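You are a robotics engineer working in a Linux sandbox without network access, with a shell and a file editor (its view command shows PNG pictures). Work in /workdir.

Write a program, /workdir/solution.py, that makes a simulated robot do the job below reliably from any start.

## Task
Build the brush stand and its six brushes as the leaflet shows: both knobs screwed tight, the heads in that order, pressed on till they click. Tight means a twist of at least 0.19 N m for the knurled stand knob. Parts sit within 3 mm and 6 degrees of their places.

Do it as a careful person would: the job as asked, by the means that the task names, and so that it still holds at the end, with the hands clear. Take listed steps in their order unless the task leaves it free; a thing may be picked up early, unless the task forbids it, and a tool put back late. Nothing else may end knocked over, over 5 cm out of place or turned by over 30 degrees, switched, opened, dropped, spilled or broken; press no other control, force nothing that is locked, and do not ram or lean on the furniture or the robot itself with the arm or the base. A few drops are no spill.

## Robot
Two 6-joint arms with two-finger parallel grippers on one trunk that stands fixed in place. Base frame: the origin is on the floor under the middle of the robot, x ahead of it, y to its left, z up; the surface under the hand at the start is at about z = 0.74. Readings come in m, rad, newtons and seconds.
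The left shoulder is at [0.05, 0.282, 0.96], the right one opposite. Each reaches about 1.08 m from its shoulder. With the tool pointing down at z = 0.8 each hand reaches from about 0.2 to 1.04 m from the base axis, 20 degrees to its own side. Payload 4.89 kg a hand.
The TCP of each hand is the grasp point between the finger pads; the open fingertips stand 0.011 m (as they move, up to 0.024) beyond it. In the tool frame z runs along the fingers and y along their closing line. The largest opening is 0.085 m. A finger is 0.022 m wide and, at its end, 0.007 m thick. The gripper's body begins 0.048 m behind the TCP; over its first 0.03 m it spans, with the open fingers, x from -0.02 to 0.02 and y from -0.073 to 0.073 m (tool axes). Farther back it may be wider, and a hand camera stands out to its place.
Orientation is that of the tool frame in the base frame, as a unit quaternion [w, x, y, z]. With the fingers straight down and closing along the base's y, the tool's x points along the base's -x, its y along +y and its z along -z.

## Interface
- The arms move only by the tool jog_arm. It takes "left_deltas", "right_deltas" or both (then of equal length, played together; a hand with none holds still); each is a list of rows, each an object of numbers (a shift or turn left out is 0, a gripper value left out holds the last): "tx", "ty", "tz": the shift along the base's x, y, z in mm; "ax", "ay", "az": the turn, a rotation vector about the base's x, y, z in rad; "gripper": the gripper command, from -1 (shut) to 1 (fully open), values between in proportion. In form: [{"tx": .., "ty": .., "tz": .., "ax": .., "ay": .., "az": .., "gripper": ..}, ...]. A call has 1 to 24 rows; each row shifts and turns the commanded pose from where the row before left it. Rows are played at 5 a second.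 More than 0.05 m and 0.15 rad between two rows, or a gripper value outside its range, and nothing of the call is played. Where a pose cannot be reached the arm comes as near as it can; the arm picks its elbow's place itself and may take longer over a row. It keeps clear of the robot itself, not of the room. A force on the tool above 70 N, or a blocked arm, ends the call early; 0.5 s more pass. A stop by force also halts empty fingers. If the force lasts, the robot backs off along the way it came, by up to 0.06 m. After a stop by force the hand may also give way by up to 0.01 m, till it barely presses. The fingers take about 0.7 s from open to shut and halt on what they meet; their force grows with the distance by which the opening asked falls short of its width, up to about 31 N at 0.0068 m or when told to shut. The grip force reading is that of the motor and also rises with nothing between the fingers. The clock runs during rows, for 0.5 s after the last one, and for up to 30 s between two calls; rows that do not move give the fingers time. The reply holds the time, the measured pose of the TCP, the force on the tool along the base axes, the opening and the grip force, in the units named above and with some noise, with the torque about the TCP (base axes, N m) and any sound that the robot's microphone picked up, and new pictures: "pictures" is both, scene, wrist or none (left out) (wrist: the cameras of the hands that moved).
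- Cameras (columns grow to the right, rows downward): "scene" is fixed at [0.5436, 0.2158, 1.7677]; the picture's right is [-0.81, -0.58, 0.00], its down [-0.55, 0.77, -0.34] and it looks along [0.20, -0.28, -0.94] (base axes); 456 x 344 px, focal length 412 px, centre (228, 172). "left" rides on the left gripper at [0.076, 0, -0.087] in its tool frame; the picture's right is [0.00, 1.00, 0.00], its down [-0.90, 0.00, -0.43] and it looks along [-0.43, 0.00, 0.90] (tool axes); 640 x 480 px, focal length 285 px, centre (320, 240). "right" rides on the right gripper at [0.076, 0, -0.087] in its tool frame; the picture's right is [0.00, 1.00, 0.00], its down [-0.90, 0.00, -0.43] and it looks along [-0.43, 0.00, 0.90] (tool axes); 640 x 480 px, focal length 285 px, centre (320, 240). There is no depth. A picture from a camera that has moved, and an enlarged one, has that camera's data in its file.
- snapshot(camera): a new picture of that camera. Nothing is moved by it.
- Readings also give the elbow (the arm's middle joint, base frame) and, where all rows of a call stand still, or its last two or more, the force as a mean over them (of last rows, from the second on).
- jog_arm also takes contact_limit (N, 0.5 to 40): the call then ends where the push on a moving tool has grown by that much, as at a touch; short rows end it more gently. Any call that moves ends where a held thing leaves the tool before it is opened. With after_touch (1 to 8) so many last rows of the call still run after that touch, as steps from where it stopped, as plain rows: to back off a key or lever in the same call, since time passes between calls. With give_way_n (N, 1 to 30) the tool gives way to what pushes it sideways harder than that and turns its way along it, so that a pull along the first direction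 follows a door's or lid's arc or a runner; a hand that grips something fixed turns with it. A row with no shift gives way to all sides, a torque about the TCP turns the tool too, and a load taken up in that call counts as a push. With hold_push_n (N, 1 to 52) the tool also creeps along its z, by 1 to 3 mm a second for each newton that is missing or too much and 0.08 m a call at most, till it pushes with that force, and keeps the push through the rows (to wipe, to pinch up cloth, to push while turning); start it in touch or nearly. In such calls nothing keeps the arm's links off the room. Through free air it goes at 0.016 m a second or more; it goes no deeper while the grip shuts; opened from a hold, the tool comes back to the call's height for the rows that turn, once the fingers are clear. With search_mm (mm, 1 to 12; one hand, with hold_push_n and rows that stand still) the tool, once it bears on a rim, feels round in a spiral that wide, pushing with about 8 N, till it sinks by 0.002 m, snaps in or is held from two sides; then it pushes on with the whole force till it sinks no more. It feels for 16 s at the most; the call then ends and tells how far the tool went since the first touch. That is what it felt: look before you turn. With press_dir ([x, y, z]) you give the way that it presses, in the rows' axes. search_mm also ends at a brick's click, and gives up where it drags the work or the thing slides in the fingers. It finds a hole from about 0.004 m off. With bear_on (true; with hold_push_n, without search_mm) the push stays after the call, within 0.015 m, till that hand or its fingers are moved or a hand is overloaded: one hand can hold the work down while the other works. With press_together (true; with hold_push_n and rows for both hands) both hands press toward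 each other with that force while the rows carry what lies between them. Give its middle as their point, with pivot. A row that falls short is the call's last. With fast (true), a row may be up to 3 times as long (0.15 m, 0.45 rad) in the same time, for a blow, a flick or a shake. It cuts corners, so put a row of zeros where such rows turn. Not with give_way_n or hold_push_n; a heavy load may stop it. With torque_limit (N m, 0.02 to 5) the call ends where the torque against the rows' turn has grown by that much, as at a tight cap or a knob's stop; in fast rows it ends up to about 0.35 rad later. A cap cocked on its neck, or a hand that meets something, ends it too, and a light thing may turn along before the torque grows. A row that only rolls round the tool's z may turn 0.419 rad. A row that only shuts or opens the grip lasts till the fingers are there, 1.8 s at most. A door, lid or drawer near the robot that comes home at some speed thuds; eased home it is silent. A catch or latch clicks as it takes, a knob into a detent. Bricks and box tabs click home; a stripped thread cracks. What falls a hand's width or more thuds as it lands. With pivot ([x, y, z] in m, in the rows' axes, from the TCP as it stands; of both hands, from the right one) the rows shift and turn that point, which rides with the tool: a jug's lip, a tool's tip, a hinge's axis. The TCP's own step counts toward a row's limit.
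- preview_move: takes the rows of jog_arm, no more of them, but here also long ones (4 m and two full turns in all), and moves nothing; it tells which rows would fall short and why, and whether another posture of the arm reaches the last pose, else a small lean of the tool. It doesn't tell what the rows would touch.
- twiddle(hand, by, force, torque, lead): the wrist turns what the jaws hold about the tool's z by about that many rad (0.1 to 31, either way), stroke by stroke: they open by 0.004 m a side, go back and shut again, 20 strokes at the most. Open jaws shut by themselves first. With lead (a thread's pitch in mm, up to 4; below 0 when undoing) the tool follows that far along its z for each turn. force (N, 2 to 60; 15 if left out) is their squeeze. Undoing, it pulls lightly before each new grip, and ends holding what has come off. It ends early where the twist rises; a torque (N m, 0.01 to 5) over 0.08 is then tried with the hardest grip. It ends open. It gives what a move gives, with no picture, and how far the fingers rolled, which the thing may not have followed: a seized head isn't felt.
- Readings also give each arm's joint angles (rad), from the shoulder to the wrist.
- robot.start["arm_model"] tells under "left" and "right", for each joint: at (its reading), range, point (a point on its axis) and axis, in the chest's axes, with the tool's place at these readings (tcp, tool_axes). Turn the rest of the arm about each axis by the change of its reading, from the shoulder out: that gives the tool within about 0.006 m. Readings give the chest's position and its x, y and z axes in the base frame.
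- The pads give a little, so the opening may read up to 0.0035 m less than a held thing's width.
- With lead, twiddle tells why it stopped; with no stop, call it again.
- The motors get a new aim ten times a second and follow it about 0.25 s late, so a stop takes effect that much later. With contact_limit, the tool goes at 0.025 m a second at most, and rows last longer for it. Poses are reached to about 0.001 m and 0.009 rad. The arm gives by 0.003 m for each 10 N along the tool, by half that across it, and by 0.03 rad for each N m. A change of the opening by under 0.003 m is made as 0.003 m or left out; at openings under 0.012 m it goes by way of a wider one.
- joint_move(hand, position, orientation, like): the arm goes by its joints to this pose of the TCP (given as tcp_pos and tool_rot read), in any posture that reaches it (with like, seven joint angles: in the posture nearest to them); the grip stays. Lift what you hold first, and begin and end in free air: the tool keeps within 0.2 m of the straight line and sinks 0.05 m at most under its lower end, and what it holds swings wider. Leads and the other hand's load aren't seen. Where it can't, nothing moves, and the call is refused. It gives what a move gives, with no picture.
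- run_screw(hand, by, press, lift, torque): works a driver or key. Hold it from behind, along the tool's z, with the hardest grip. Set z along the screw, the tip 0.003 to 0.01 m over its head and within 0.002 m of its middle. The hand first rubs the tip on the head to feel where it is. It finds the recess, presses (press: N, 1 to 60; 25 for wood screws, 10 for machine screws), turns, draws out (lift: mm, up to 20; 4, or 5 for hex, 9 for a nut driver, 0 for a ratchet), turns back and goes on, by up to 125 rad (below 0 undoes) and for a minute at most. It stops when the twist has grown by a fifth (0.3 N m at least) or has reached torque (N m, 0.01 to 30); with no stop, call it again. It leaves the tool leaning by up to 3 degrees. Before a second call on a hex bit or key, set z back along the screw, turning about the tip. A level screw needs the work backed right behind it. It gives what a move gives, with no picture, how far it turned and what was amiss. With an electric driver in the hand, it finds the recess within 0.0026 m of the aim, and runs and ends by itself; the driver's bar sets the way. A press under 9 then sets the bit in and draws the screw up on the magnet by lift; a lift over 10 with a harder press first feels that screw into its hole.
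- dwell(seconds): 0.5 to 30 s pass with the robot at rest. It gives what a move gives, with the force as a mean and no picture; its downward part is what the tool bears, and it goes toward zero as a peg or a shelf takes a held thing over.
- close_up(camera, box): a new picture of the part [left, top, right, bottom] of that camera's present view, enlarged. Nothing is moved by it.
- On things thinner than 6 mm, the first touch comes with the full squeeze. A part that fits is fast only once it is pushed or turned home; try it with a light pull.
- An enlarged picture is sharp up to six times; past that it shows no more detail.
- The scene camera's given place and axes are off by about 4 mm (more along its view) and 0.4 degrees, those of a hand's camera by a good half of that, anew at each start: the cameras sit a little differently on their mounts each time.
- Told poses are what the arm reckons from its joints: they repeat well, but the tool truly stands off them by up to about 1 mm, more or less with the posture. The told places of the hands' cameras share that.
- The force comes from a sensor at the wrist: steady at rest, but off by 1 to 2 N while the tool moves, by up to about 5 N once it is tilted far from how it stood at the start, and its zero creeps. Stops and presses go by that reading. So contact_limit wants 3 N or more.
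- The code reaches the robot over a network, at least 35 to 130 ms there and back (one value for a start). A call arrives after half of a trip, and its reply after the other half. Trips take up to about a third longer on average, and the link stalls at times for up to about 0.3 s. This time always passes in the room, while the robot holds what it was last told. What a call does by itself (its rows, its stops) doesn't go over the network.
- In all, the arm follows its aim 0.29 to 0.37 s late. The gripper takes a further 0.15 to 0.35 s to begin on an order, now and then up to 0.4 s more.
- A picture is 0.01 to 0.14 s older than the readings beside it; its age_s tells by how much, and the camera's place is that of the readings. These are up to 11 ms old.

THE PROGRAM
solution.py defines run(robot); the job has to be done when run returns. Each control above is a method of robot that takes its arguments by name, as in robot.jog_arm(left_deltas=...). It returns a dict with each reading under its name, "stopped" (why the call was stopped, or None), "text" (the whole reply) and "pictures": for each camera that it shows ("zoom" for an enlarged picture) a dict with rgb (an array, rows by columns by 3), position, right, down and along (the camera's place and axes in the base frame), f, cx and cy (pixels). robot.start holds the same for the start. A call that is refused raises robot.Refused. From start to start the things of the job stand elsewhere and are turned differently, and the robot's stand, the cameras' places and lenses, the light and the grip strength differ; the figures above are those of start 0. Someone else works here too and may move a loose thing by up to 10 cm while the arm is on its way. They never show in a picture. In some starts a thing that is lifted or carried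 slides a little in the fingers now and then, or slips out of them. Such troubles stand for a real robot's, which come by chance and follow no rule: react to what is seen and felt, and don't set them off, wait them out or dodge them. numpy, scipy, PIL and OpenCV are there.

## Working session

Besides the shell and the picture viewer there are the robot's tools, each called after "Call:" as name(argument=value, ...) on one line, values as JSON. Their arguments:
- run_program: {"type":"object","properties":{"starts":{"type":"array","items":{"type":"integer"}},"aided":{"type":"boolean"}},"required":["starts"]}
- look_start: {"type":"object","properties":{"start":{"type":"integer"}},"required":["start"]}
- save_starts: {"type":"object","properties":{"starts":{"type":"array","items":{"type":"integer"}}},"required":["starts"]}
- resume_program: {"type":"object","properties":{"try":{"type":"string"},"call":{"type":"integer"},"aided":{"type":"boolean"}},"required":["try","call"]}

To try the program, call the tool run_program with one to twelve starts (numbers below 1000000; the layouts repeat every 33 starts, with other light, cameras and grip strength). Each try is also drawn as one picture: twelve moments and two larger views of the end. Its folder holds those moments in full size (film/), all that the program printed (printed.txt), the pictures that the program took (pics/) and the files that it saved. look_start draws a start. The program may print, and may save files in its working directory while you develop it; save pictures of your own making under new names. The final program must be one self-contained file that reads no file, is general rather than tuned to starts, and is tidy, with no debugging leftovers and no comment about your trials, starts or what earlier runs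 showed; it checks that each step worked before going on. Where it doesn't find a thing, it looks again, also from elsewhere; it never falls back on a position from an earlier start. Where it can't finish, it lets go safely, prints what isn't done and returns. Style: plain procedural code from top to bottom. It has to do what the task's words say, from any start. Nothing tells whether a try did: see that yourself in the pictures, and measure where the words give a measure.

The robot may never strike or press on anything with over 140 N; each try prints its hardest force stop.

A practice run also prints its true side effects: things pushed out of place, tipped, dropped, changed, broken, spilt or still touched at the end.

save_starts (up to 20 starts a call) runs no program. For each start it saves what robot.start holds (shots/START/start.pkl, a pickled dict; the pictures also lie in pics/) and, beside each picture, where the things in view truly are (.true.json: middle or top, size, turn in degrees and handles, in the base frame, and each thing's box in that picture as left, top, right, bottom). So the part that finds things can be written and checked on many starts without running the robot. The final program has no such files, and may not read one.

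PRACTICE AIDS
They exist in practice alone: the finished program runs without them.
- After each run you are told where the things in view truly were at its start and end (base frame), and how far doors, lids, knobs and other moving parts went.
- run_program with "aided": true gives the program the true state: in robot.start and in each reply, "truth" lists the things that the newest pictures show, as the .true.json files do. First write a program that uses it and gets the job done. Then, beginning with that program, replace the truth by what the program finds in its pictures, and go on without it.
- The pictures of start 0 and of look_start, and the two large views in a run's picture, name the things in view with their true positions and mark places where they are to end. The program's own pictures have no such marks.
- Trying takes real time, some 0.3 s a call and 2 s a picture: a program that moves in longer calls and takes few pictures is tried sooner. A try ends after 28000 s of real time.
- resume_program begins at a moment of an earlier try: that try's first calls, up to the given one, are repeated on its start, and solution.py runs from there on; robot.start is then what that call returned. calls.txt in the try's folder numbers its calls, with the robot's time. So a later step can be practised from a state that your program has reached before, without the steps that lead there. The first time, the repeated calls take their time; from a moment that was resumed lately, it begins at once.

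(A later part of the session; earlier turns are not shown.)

```bash
cd /workdir; for s in 674 686 692 693 696 699; do echo == $s; grep -A22 "forced drop" runs/046_start$s/log.txt | grep -E "forced|inspect -> .* (rail|knob)|search ->|Setback" | cut -c1-150 | head -7; done
```

```text
== 674
 447    880  PRINT forced drop knob [-35.  87.  71.]
 449    883 PRINT Setback: dropped 
 453    887  inspect -> left knob False 0.00 [-12.7 132.3  88.8] h180 l0.1 
 471    889  search -> ['[-27.1 102.8   0.1] h-36 l1.2'] cpu6.9
 471    889 PRINT Setback: the knob was not where it had been 
 475    902  inspect -> left knob True 0.98 [-25.9 102.2   0. ] h0 l0.0 
 475    902 PRINT Setback: the knob cannot be got at 
== 686
 234    339  PRINT forced drop rail [21. -0. 85.]
 236    342 PRINT Setback: dropped 
 241    354  inspect -> right rail False 0.08 [ 0.4  0.2 95.7] yaw3.1 z[-1.1  4.7] 
 251    363  search -> ['[26.1  1.4  3.7] yaw-11.5 z[ 56.7 -12.6]'] 
 251    363 PRINT Setback: the rail was not where it had been 
 255    372  inspect -> left rail True 0.61 [28.2  0.8  0.4] yaw-2.3 z[49.4 -0.2] 
 266    404  inspect -> left rail True 0.60 [28.6 33.4 -4.1] yaw-15.9 z[ 62.4 -19.7] 
== 692
 332    454  PRINT forced drop rail [42.  0. 86.]
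 334    457 PRINT Setback: dropped 
 339    468  inspect -> right rail False 0.01 [ 0.3 -0.5 96.3] yaw1.2 z[1.5 1.7] 
 641    664 PRINT Setback: no rail was found 
 924    850 PRINT Setback: no rail was found 
1237   1069 PRINT Setback: no rail was found 
1237   1069 PRINT Setback: no rail was found 
== 693
 184    274  PRINT forced drop rail [63.  0. 86.]
 186    277 PRINT Setback: dropped 
 190    284  inspect -> left rail False 0.05 [20.7  0.8 96.5] yaw-1.5 z[ 2.3 -1. ] 
 220    286  search -> ['[ 54.    1.8 -17. ] yaw-8.6 z[ 23.8 -16.6]'] cpu10.0
 220    286 PRINT Setback: the rail was not where it had been 
 224    306  inspect -> left rail True 0.77 [ 56.2   1.3 -20.5] yaw2.1 z[21.8 -0.4] 
 224    306 PRINT Setback: the rail cannot be got at 
== 696
 168    251  PRINT forced drop rail [21. -0. 84.]
 170    254 PRINT Setback: dropped 
 175    264  inspect -> right rail False 0.02 [ 0.5 -1.1 94.4] yaw-0.8 z[ 1.8 -2. ] 
 189    266  search -> ['[ 52.6  -3.9 -16.5] yaw-21.1 z[ 13.4 -25.5]'] cpu4.5
 189    266 PRINT Setback: the rail was not where it had been 
 193    278  inspect -> right rail True 0.63 [ 55.6  -3.8 -20.5] yaw-3.4 z[38.8 -1.9] 
 193    278 PRINT Setback: the rail cannot be got at 
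== 699
 136    194  PRINT forced drop post [  20. -198.   22.]
 138    196 PRINT Setback: dropped 
 149    206  search -> ['[  31.5 -206.4  -11.3] h-7 l91.8'] 
 149    206 PRINT Setback: the post was not where it had been 0.40[ 1.2 -2.6 -1.3]0.5 0.47[-0.9  2.3  1. ]0.4 0.80[ 5.3 -1.2 -7.1]2.8 0.41[-2.8 -1.1  
 213    326  PRINT forced drop rail [21.  0. 86.]
 215    328 PRINT Setback: dropped 
 219    337  inspect -> right rail False 0.09 [-0.3  0.5 95.5] yaw-0.3 z[-5.  0.] 
```

```bash
cd /workdir && wc -l src/*.py && cat src/1_geo.py
```

```text
  179 src/1_geo.py
  300 src/2_see.py
  257 src/3_move.py
  255 src/4_find.py
  205 src/5_plan.py
  317 src/6_handle.py
  193 src/7_build.py
 1706 total
"""Builds the make-up brush stand: posts, rail, knobs, handles, heads.

Lengths are in mm. Places are given in the stand's frame, whose origin is the middle of the marble base's top;
each hand measures that frame with its own camera. A pose is a 4 x 4 matrix. A part's z runs from the end that
goes down to the end that goes up, and its origin is the middle of the lower end.
"""
import functools
import itertools

import cv2
import numpy as np
from scipy.ndimage import binary_fill_holes
from scipy.spatial.transform import Rotation

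X, Y, Z = np.eye(3)
SIDE = {"left": 1, "right": -1}

# The kit.
HEADS = ["powder head", "blusher head", "buffing head", "highlighter head", "blending head", "concealer head"]
POST_HOLES = [155.0, -155.0]
HANDLE_HOLES = [110.0, 66.0, 22.0, -22.0, -66.0, -110.0]
HOLE_FLOOR, RAIL_SEAT, RAIL_TOP, STUD_TOP, HEAD_SEAT, SPIGOT_TOP = -10.0, 45.0, 53.0, 63.0, 85.0, 95.0
TIGHT_ENOUGH, TIGHT, TIGHTEST, THREAD_PITCH = 0.21, 0.27, 0.34, 1.25

# For each kind: the height of its lower end where it meets what takes it, and the height below which it is in.
FITS = {"post": (0, -6), "rail": (STUD_TOP, RAIL_SEAT + 3.5), "knob": (STUD_TOP, STUD_TOP - 1.5), "handle": (RAIL_TOP, -5)}
FITS |= {kind: (SPIGOT_TOP, SPIGOT_TOP - 3.5) for kind in HEADS}

# Ways to hold a part for fitting it: the tool's tilts from the part's axis, best first, and the heights on that axis
# at which the fingers cross it. Heads that flare are held by the straight end of the ferrule.
GRIPS = {"post": ((45, 55, 35, 65), (37, 42)), "rail": ((40, 25, 10), (4,)), "knob": ((0,), (18,)),
         "handle": ((45, 55, 65, 35), (87,))}
GRIPS |= {kind: ((66, 61, 70, 55), (2, -1) if kind in HEADS[:4] else (7, 3, 11, -1)) for kind in HEADS}

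# The work place: heights, and boxes as (middle x, middle y, half x, half y, corner radius, top).
TABLE, MAT = -38.0, -20.0
MAT_BOX = (-30, 0, 171, 370, 0, MAT)
BASE_BOX = (0, 0, 37.5, 175, 0, 0)
RAIL_BOX = (0, 0, 18, 170, 0, RAIL_TOP)
FIXTURES = [MAT_BOX, BASE_BOX, (70, -280, 18, 51, 0, -7), (9, 250, 77, 14, 0, 12), (9, 310, 77, 14, 0, 12),
            (105, 88, 30, 6, 0, -10), (105, -88, 30, 6, 0, -10)]
FIXTURES += [(-123, y, 0, 0, 4.5, -9) for y in np.linspace(-172.5, 172.5, 6)]
RACKED = [("rail", (105, 0, -10))] + [("post", (70, y, MAT)) for y in (-252, -308)]
RACKED += [("handle", (x, y, MAT)) for x in (-50, 10, 70) for y in (250, 310)]
WORK_AREA = (-10, 0, 260, 540, 0, TABLE)
LEAFLET_FOOT, LEAFLET_HALF_WIDTH = 180, 270

# Colours beside the marble's white: hue, its tolerance, least and most saturation, least and most brightness.
COLOURS = {
    "gold": (42, 13, 0.48, 1.1, 0.15, 9), "brown": (20, 10, 0.3, 0.7, 0.06, 0.6), "pink": (340, 13, 0.3, 0.65, 0.2, 9),
    "purple": (268, 22, 0.3, 1.1, 0.08, 9), "teal": (175, 22, 0.3, 1.1, 0.08, 9), "black": (0, 999, -1, 0.28, -1, 0.36),
    "white": (0, 999, -1, 0.18, 0.36, 9), "rose": (0, 19, 0.12, 0.36, 0.25, 9), "copper": (11, 13, 0.26, 0.66, 0.2, 9),
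    "steel": (0, 999, -1, 0.16, 0.2, 9), "walnut": (21, 13, 0.12, 0.8, 0.1, 0.78), "marble": (0, 999, -1, 0.4, 0.42, 9),
}
LYING_SPREAD = [6, 6, 10, 0.14, 0.14, 0.15]
BRISTLES = ("brown", "pink", "black", "white", "purple", "teal")

# The robot: the camera on the tool, and the arm's base, links and wrist.
CAMERA_PLACE = np.array([76.0, 0.0, -87.0])
CAMERA_AXES = np.array([[0, -0.9025, -0.4307], [1, 0, 0], [0, -0.4307, 0.9025]])
ARM_BASE, UPPER_ARM, FOREARM, ARM_OFFSET, WRIST, TOOL = (60, 420, 960), 425, 392, 134, 100, 242
MOST_ROLL, PARKED = 2.95, (560, 470, 1010)
UNDER_JOINT = np.array([(x, y, 0.6 * max(np.hypot(x, y) - 45, 0) - 95)
                        for x, y in itertools.product(range(-80, 81, 16), repeat=2) if np.hypot(x, y) <= 80])

# Views for the left hand, mirrored for the right, as (x, y, heading, tilt).
CALIBRATION_VIEWS = [(0, 70, 0, -15), (0, 100, 70, 10), (0, 110, 20, 35), (0, 0, 0, 30), (0, -110, -15, 35),
                     (0, -40, -60, 25), (0, 40, -90, 0), (0, 60, -140, 0)]
SURVEY_VIEWS = [(40, 90, -80, 10), (-130, 110, 0, -10), (-110, 330, 0, 0), (120, 280, 0, 5), (30, 400, 80, 0)]


def unit(vector):
    return vector / np.linalg.norm(vector, axis=-1, keepdims=True)


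def pose_of(place=(0, 0, 0), axes=np.eye(3)):
    pose = np.eye(4)
    pose[:3, :3], pose[:3, 3] = axes, place
    return pose


def turn(axis, degrees):
    return Rotation.from_rotvec(np.radians(degrees) * np.asarray(axis, float)).as_matrix()


def motion(six):
    return pose_of(six[:3], Rotation.from_rotvec(six[3:6]).as_matrix())


def inverse(pose):
    return pose_of(-pose[:3, :3].T @ pose[:3, 3], pose[:3, :3].T)


def moved(pose, points):
    return np.asarray(points, float) @ pose[:3, :3].T + pose[:3, 3]


def shifted(pose, shift):
    return pose_of(pose[:3, 3] + shift, pose[:3, :3])


def leaning(heading, lean):
    """Axes whose z leans from straight up toward the heading and whose y stays level."""
    return turn(Z, heading) @ turn(Y, lean)


def pointing(heading, tilt):
    """Tool axes whose z tilts from straight down toward the heading, with the camera behind."""
    return leaning(heading, 180 - tilt)


def round_body(*profile):
    angles = np.linspace(0, 2 * np.pi, 48, endpoint=False)
    return np.array([(r * np.cos(a), r * np.sin(a), z) for z, r in profile for a in angles])


def box_body(half_x, half_y, *heights):
    return np.array(list(itertools.product((-half_x, half_x), (-half_y, half_y), heights)), float)


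def shape_of(colours, pieces, holes, height, width):
    """A shape: the colours it is known by, its convex pieces with their colours, its holes with the side they face,
    the height of its first colour's middle, and the width at which it is held."""
    corners = np.vstack([points for _, points in pieces or holes])
    return {"colours": colours, "pieces": pieces, "holes": holes, "middle": height, "width": width, "corners": corners,
            "size": np.ptp(corners, axis=0).max()}


def head_shape(colour, flare, *bristles):
    pieces = [("gold", round_body((0, 7.9), (13, 7.9))), ("gold", round_body((13, 7.9), (28, flare))),
              (colour, round_body((28, flare), *bristles))]
    return shape_of(["gold", colour], pieces, [(-1, round_body((0, 4.45)))], 14, 15.8)


def row_of_holes(for_handles, for_posts):
    return [(1, for_handles + y * Y) for y in HANDLE_HOLES] + [(1, for_posts + y * Y) for y in POST_HOLES]


SHAPES = {
    "powder head": head_shape("brown", 11.2, (46, 17), (53, 17.6), (58, 16.4), (63, 13), (67, 7.5), (69, 2)),
    "blusher head": head_shape("pink", 9.8, (42, 14), (50, 14.5), (56, 11.8), (60, 8), (63, 2)),
    "buffing head": head_shape("black", 10.8, (48, 15.2), (50, 12)),
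    "highlighter head": head_shape("white", 8.4, (36, 10.6), (43, 11.2), (50, 10.4), (58, 7), (66, 1.5)),
    "blending head": head_shape("purple", 6, (35, 7.6), (41, 8.2), (46, 7), (51, 3.5), (53, 1)),
    "concealer head": head_shape("teal", 5.5, (34, 6.4), (39, 6.1), (42, 4.5), (45, 1)),
    "knob": shape_of(["gold"], [("gold", round_body((0, 11.9), (1, 12.75), (17, 12.75), (18, 11.9)))], [], 9, 25.5),
    "handle": shape_of(["rose"], [("rose", round_body((0, 3.5), (1.3, 4.8), (36, 7), (95.3, 7), (96, 6.4))),
                                  ("steel", round_body((96, 4.4), (104, 4.4), (105, 3.5)))], [], 55, 13.5),
    "post": shape_of(["copper"], [("copper", np.vstack([box_body(8, 7.6, 0, 54.8), box_body(7.6, 8, 0, 54.8)])),
                                  ("steel", round_body((55, 3.9), (72, 3.9), (73, 2.9)))], [], 28, 16),
    "stud": shape_of(["steel"], [("steel", round_body((0, 3.9), (9, 3.9), (10, 2.9)))], [], 5, 7.8),
    "rail": shape_of(["walnut"], [("walnut", box_body(18, 170, 0, 8))],
                     row_of_holes(round_body((8, 7.5)), round_body((8, 4.5))), 4, 36),
    "base": shape_of(["marble"], [], row_of_holes(round_body((0, 5.85)), box_body(8.5, 8.5, 0)), 0, 75),
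}


def middle(kind, pose):
    return moved(pose, SHAPES[kind]["middle"] * Z)


def resting(kind, spot, axes):
    """The pose of a part that has its middle at the spot."""
    return pose_of(spot - SHAPES[kind]["middle"] * axes[:, 2], axes)


def fingertip(opening):
    """How far the fingertips stand beyond the TCP."""
    return np.sqrt(57.5 ** 2 - (opening / 2 - 5.5) ** 2) - 33


def gripper_boxes(opening):
    """The hand as boxes (low corner, high corner) in tool axes."""
    tip, pad = fingertip(opening), opening / 2
    finger = np.array([[(-11, pad, tip - 6), (11, pad + 6.5, tip)], [(-11, pad, tip - 38), (11, pad + 13, tip - 6)],
                       [(-14, pad + 6, tip - 60), (14, pad + 33, tip - 38)], [(-20, pad / 2, -97), (20, 66 + pad / 4, tip - 60)]])
    body = [[(-20, -40, -97), (20, 40, -48)], [(-38, -38, -160), (38, 38, -97)], [(-55, -25, -122), (-30, 25, -80)],
            [(63, -25, -117), (95, 25, -82)], [(-42, -42, -285), (42, 42, -160)]]
    return np.vstack([finger, np.sort(finger * (1, -1, 1), axis=1), body])
```

```bash
cd /workdir && cat src/2_see.py
```

```text
# ---------------------------------------------------------------- Seeing

def colour_map(picture, colour):
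    """How well each pixel has the colour, from 0 to 1."""
    if colour not in picture["maps"]:
        hue, saturation, value = cv2.split(picture["hsv"])
        usual, tolerance, pale, rich, dark, bright = COLOURS[colour]
        if colour == "gold":
            # Its reflections are as pale as the wooden racks, but yellower.
            pale = pale - 0.045 * np.clip(hue - 36, 0, 4)
        margins = [(tolerance - abs((hue - usual + 180) % 360 - 180)) / 6, (saturation - pale) / 0.08,
                   (rich - saturation) / 0.08, (value - dark) / 0.08, (bright - value) / 0.12]
        match = np.clip(0.5 + np.min(margins, axis=0), 0, 1)
        if colour == "gold":
            # Glare that gold surrounds is gold, too.
            match = np.maximum(match, binary_fill_holes(cv2.dilate(match, np.ones((5, 5))) > 0.3) & (value > 0.95))
        elif colour == "white":
            # White bristles differ from the table by their dark streaks.
            streaks = cv2.morphologyEx(value, cv2.MORPH_BLACKHAT, np.ones((7, 7))) > 0.04 * value + 0.008
            streaked = np.clip(5 * cv2.GaussianBlur(streaks.astype(np.float32), (0, 0), 3) - 0.5, 0, 1)
            match = cv2.morphologyEx(match * streaked, cv2.MORPH_CLOSE, np.ones((15, 15)))
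        picture["maps"][colour] = match
    return picture["maps"][colour]


def sample(image, pixels):
    grid = (pixels - 0.5).astype(np.float32).reshape(-1, pixels.shape[-2], 2)
    values = cv2.remap(image, grid, None, cv2.INTER_LINEAR, borderMode=cv2.BORDER_REPLICATE)
    return values.reshape(pixels.shape[:-1] + image.shape[2:])


def project(picture, points):
    """Pixels of points given in the camera's axes."""
    return picture["centre"] + picture["f"] * points[..., :2] / np.maximum(points[..., 2:], 1)


def in_view(picture, points):
    """Which of the points, in the camera's axes, are in the picture and not behind a hand."""
    pixels = project(picture, points)
    seen = (points[:, 2] > 20) & np.all((pixels > 3) & (pixels < np.array(picture["rgb"].shape[1::-1]) - 3), axis=1)
    for camera_on_tool, boxes in picture["screens"]:
        rays = points[seen] @ camera_on_tool[:3, :3].T + 1e-9
        ends = np.sort((boxes[:, :, None] - camera_on_tool[:3, 3]) / rays, axis=1)
        enter, leave = ends[:, 0].max(axis=2), ends[:, 1].min(axis=2)
        seen[seen] = ~np.any((enter < leave) & (enter > 0) & (enter < 0.97), axis=0)
    return seen


def uncovered(picture, kind, pose, points):
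    """Which of a part's points are neither in a hole nor behind a fixture that rises above its ground."""
    places, eye, upright = moved(pose, points), picture["camera"][:3, 3], bool(pose[2, 2] > 0.9)
    covers = np.array(FIXTURES + [RAIL_BOX] * (kind == "handle" and upright))
    walls = covers[covers[:, 5] > ground(middle(kind, pose))]
    share = (walls[:, 5] - places[:, 2:]) / (eye[2] - places[:, 2:])
    passing = places[:, None, :2] + share[..., None] * (eye - places)[:, None, :2]
    hidden = np.any(np.all(abs(passing - walls[:, :2]) < walls[:, 2:4], axis=2) & (places[:, 2:] < walls[:, 5] - 3), axis=1)
    if kind in ("post", "handle") and upright:
        hidden |= np.any((distances(places, covers) <= 0) & (places[:, 2:] < covers[:, 5] + 2), axis=1)
    return ~hidden


def hull_samples(picture, placing, corners):
    """Points round a convex body's outline, their outward directions in the picture, and the outline's sides."""
    pixels = project(picture, moved(placing, corners))
    ring = cv2.convexHull(pixels.astype(np.float32), returnPoints=False)[:, 0]
    ring = np.append(ring, ring[0])
    sides = np.diff(pixels[ring], axis=0) + 1e-9
    outward = unit(sides[:, ::-1] * (1, -1))
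    walked = np.append(0, np.cumsum(np.linalg.norm(sides, axis=1)))
    count = int(np.clip(walked[-1] * np.linalg.norm(placing[:3, 3]) / picture["f"] / 1.2, 16, 200))
    stops = (np.arange(count) + 0.5) * walked[-1] / count
    points = np.column_stack([np.interp(stops, walked, corners[ring, k]) for k in range(3)])
    return points, outward[np.searchsorted(walked, stops) - 1], (outward, np.sum(outward * pixels[ring[:-1]], axis=1))


def outline(picture, kind, placing):
    """The edges that a part so placed before the camera shows, as (colour, points, directions away from it)."""
    shape, eye = SHAPES[kind], inverse(placing)[:3, 3]
    hulls = [hull_samples(picture, placing, corners) for _, corners in shape["pieces"]]
    colours = [colour for colour, _ in shape["pieces"]]
    remote = [max(corners[:, 2].min() - eye[2], eye[2] - corners[:, 2].max()) for _, corners in shape["pieces"]]
    edges = {}
    for i, (points, outward, _) in enumerate(hulls):
        beyond = project(picture, moved(placing, points)) + outward
        keep = np.ones(len(points), bool)
        for j, (_, _, (sides, limits)) in enumerate(hulls):
            covered = np.all(beyond @ sides.T < limits, axis=1)
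            if j != i and (remote[j] < remote[i] or colours[j] == colours[i]):
                keep &= ~covered
            elif j != i:
                edges.setdefault(colours[j], []).append((points[covered], -outward[covered]))
        edges.setdefault(colours[i], []).append((points[keep], outward[keep]))
    for side, corners in shape["holes"]:
        if side * unit(eye - corners[0])[2] > 0.12:
            points, outward, _ = hull_samples(picture, placing, corners)
            edges.setdefault(shape["colours"][0], []).append((points, -outward))
    shown = []
    for colour, lots in edges.items():
        points, outward = map(np.vstack, zip(*lots))
        seen = in_view(picture, moved(placing, points))
        if kind == "handle" and picture["holding"]:
            seen &= points[:, 2] < 60
        elif kind != "base" and not picture["holding"]:
            seen &= uncovered(picture, kind, picture["camera"] @ placing, points)
        if seen.sum() > 5:
            shown.append((colour, points[seen], outward[seen]))
    return shown


def edge_offsets(picture, colour, pixels, outward, reach):
    """Per edge point: how many pixels outward the colour's true edge lies, and how plain it is."""
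    offsets = np.arange(-16, 17) * max(reach / 11, 0.5)
    along = outward[:, ::-1] * (1, -1)
    grid = pixels[:, None] + offsets[:, None] * outward[:, None]
    match = sample(colour_map(picture, colour), grid)
    shade = np.mean([sample(picture["rgb"], grid + k * along[:, None]) for k in (-1.5, 0, 1.5)], axis=0)
    sums = np.cumsum(match, axis=1)
    step = (2 * sums[:, 4:-4] - match[:, 4:-4] - sums[:, 8:] - sums[:, :-8] + match[:, :-8]) / 4
    change = np.linalg.norm(shade[:, 5:-3] - shade[:, 3:-5], axis=2)
    strength = change * (0.1 + np.maximum(step, 0)) * np.exp(-0.5 * (offsets[4:-4] / max(reach * 0.7, 2)) ** 2) + 1e-6
    near = abs(np.arange(25) - strength.argmax(axis=1)[:, None]) <= 2
    weight = near * strength ** 3
    best = strength.max(axis=1)
    return weight @ offsets[4:-4] / weight.sum(axis=1), best / (best + 0.03)


def fit_edges(kind, pictures, placing, spread, reach, x):
    """Finds the numbers x, expected within their spread of zero, for which placing(x, picture) lays the part's edges
    on those in the pictures. Edges are sought within reach mm at first, then ever nearer; all may be a little swollen."""
    x, prior = np.append(x, 0), 1 / np.square([*spread, 0.1])
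    for span in np.geomspace(reach, 0.4, 9):
        normal, right = np.diag(prior), -x * prior
        for picture in pictures:
            now = placing(x, picture)
            nudged = [placing(x + step, picture) for step in 1e-4 * np.eye(len(x))[:-1]]
            for colour, points, outward in outline(picture, kind, now):
                pixels = project(picture, moved(now, points))
                scale = picture["f"] / np.linalg.norm(moved(now, points), axis=1).mean()
                offset, plain = edge_offsets(picture, colour, pixels + x[-1] * scale * outward, outward, span * scale)
                slopes = [np.sum((project(picture, moved(n, points)) - pixels) * outward, axis=1) / 1e-4 for n in nudged]
                slopes = np.array(slopes + [np.full(len(points), scale)])
                noise = max(0.4 * span * scale, 0.6) + scale * (0.8 if colour in BRISTLES else 0.1)
                weight = plain ** 2 / (noise ** 2 + offset ** 2)
                normal += (slopes * weight) @ slopes.T
                right += (slopes * weight) @ offset
        x = x + np.linalg.solve(normal, right)
    return x


def contrast(picture, kind, pose, shifts=np.zeros((1, 2)), depth=1.5):
    """How plainly the part's colours end at its outline, from 0 to 1, for each shift in the picture."""
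    placing = inverse(picture["camera"]) @ pose
    step = depth * scale_at(picture, middle(kind, pose))
    scores = {}
    for colour, points, outward in outline(picture, kind, placing):
        pixels, match = project(picture, moved(placing, points)) + shifts[:, None], colour_map(picture, colour)
        scores[colour] = np.mean(sample(match, pixels - step * outward) * (1 - sample(match, pixels + step * outward)), axis=1)
    needed = SHAPES[kind]["colours"]
    return np.prod([scores.get(colour, np.zeros(len(shifts))) for colour in needed], axis=0) ** (1 / len(needed))


def best_match(picture, kind, poses, span):
    """Of the poses, each shifted across the view by up to span mm: the best contrast, that pose's number, the shift."""
    steps = np.linspace(-span, span, 13)
    shifts, axes = np.array(list(itertools.product(steps, steps))), picture["camera"][:3, :3]
    best = -1, None, None
    for number, pose in enumerate(poses):
        distance = max((middle(kind, pose) - picture["camera"][:3, 3]) @ axes[:, 2], 20)
        scores = contrast(picture, kind, pose, shifts * picture["f"] / distance, max(span / 5, 1.5))
        if scores.max() > best[0]:
            best = scores.max(), number, axes[:, :2] @ shifts[scores.argmax()]
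    return best


def refine(kind, pose, pictures, spread, pivot=None, span=9):
    """The pose fitted to the pictures, and how plainly the part shows there. The spread says how far it may have
    shifted along and turned about the pivot's axes; it is sought within span mm."""
    pivot = pose_of(middle(kind, pose)) if pivot is None else pivot
    axes = pivot[:3, :3]

    def changed(x):
        return pivot @ motion(x) @ inverse(pivot) @ pose

    freest = 3 + np.argmax(spread[3:])
    turns = [np.eye(6)[freest] * share * spread[freest] for share in (0, -0.7, 0.7, -1.4, 1.4, -2.1, 2.1)]
    normal, right, best = np.diag(1 / np.square(spread[:3])), np.zeros(3), (-1, None)
    for picture in pictures:
        score, number, shift = best_match(picture, kind, map(changed, turns), span)
        ray = unit(middle(kind, pose) + shift - picture["camera"][:3, 3]) @ axes
        across = (np.eye(3) - np.outer(ray, ray)) * (3 * score) ** 4
        normal, right, best = normal + across, right + across @ (shift @ axes), max(best, (score, number))
    x = turns[best[1]] + np.append(np.linalg.solve(normal, right), np.zeros(3))
    x = fit_edges(kind, pictures, lambda x, picture: inverse(picture["camera"]) @ changed(x), spread, span / 3, x)
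    return changed(x), np.mean([contrast(picture, kind, changed(x))[0] for picture in pictures])


def hole_on_top(picture, pose):
    """Evidence that a knob's hole is at the end which its pose calls the top: above zero for, below zero against."""
    facing = unit(picture["camera"][:3, 3] - middle("knob", pose)) @ pose[:3, 2]
    rings = [moved(inverse(picture["camera"]) @ pose, round_body((18 * (facing > 0), radius))) for radius in (2.5, 7)]
    inner, outer = (sample(picture["rgb"], project(picture, ring)) for ring in rings)
    difference = np.percentile(np.linalg.norm(inner - outer, axis=1) / np.linalg.norm(outer + 0.01, axis=1), 60)
    return np.clip(difference - 0.1, -0.1, 0.1) * np.sign(facing) * max(abs(facing) - 0.25, 0)


def steel_end(picture, kind, pose):
    """How plainly the steel end of a post or a handle stands out from what is behind it."""
    placing, step = inverse(picture["camera"]) @ pose, scale_at(picture, middle(kind, pose))
    for colour, points, outward in outline(picture, kind, placing):
        if colour == "steel":
            pixels = project(picture, moved(placing, points))
            across = np.array([sample(picture["rgb"], pixels + depth * step * outward) for depth in (-2, -1, 0, 1, 2)])
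            return np.percentile(np.linalg.norm(np.ptp(across, axis=0), axis=1), 35)
    return 0


def end_for_end(kind, pose):
    return pose @ pose_of(SHAPES[kind]["pieces"][0][1][:, 2].max() * Z, turn(Y, 180))


def by_steel_end(kind, pose, score, pictures):
    """A lying post's or handle's pose with the steel end where it shows, and its score in the light of that."""
    if kind not in ("post", "handle") or pose[2, 2] > 0.9:
        return pose, score
    fits = [(pose, score), refine(kind, end_for_end(kind, pose), pictures, LYING_SPREAD, span=6)]
    shows = [np.mean([steel_end(picture, kind, pose) for picture in pictures]) for pose, _ in fits]
    pose, score = fits[np.argmax(shows)]
    return pose, score * min(max(shows) / 0.18, 1.3)


def scale_at(picture, spot):
    """Pixels to the mm at a spot."""
    return picture["f"] / np.linalg.norm(spot - picture["camera"][:3, 3])


def above_ground(picture, ray, height):
    """The place on a ray from the camera that is so high above the ground."""
    eye, level = picture["camera"][:3, 3], MAT
    for _ in range(2):
        place = eye + ray * (level + height - eye[2]) / min(ray[2], -0.01)
        level = ground(place)
    return place


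def patches(picture, colour):
    """The places of a colour's patches in the work area: the thickest spots of gold, or the middles of others."""
    blur = scale_at(picture, picture["camera"][:3, 3] * (1, 1, 0))
    mask = (cv2.GaussianBlur(colour_map(picture, colour), (0, 0), blur) > 0.5).astype(np.uint8)
    thickness, places = cv2.distanceTransform(mask, cv2.DIST_L2, 5), []
    _, labels, _, middles = cv2.connectedComponentsWithStats(mask)
    while 1.5 < thickness.max() < 999:
        _, radius, _, pixel = cv2.minMaxLoc(thickness)
        label = labels[pixel[::-1]]
        where = pixel if colour == "gold" else middles[label]
        place = above_ground(picture, picture["camera"][:3, :3] @ [*(where - picture["centre"]) / picture["f"], 1], 9)
        scale = scale_at(picture, place)
        cv2.circle(thickness, pixel, int(max(radius + 6 * scale, 15 * scale, 4)), 0, -1)
        if colour != "gold":
            thickness[labels == label] = 0
        if radius > 2.6 * scale and distances(place[None], np.array([WORK_AREA]))[0, 0] <= 0:
            places.append(place)
    return places


def attitudes(kind):
    """The ways a part may rest: the height of its middle, and its axes for each heading. Once a search has failed,
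    it may also be propped up on something."""
    if kind == "rail":
        return [(8, [turn(Z, heading) for heading in range(0, 180, 3)])]
    shape, headings = SHAPES[kind], range(0, 180 if kind == "knob" else 360, 10)
    height = shape["width"] / 2 + (kind in HEADS)
    ways = [(height, [leaning(heading, 83 if kind in HEADS else 90) for heading in headings]),
            (shape["middle"], [turn(Z, heading) for heading in range(0, 90, 15 if kind == "post" else 90)])]
    if kind == "buffing head":
        ways.append((shape["size"] - shape["middle"], [turn(Y, 180)]))
    if ROBOT["vain searches"]:
        ways += [(height + rise, [leaning(heading, lean) for heading in headings])
                 for rise, lean in ((3, 65), (6, 40), (14, 112), (20, 135), (RAIL_TOP, 90))]
    return ways


def recognise(picture, kind, place):
    """The part of that kind which best explains the patch at a place, with how plainly and wholly it shows."""
    shape, eye = SHAPES[kind], picture["camera"][:3, 3]
    part, span = {"kind": kind, "score": 0}, max(9, shape["size"] / 8)
    if colour_map(picture, shape["colours"][-1]).sum() < 60 * scale_at(picture, place) ** 2:
        return part
    for height, choices in attitudes(kind):
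        spot = above_ground(picture, place - eye, height)
        score, number, shift = best_match(picture, kind, [resting(kind, spot, axes) for axes in choices], span)
        if score > 0.25:
            pose = resting(kind, above_ground(picture, spot + shift - eye, height), choices[number])
            pose, score = refine(kind, pose, [picture], [5, 5, 0.4, 0.03, 0.03, 0.06], span=span)
            pose, score = by_steel_end(kind, pose, score, [picture])
            score *= in_view(picture, moved(inverse(picture["camera"]) @ pose, shape["corners"])).mean()
            if score > part["score"]:
                part.update(pose=pose, score=score)
    return part
```

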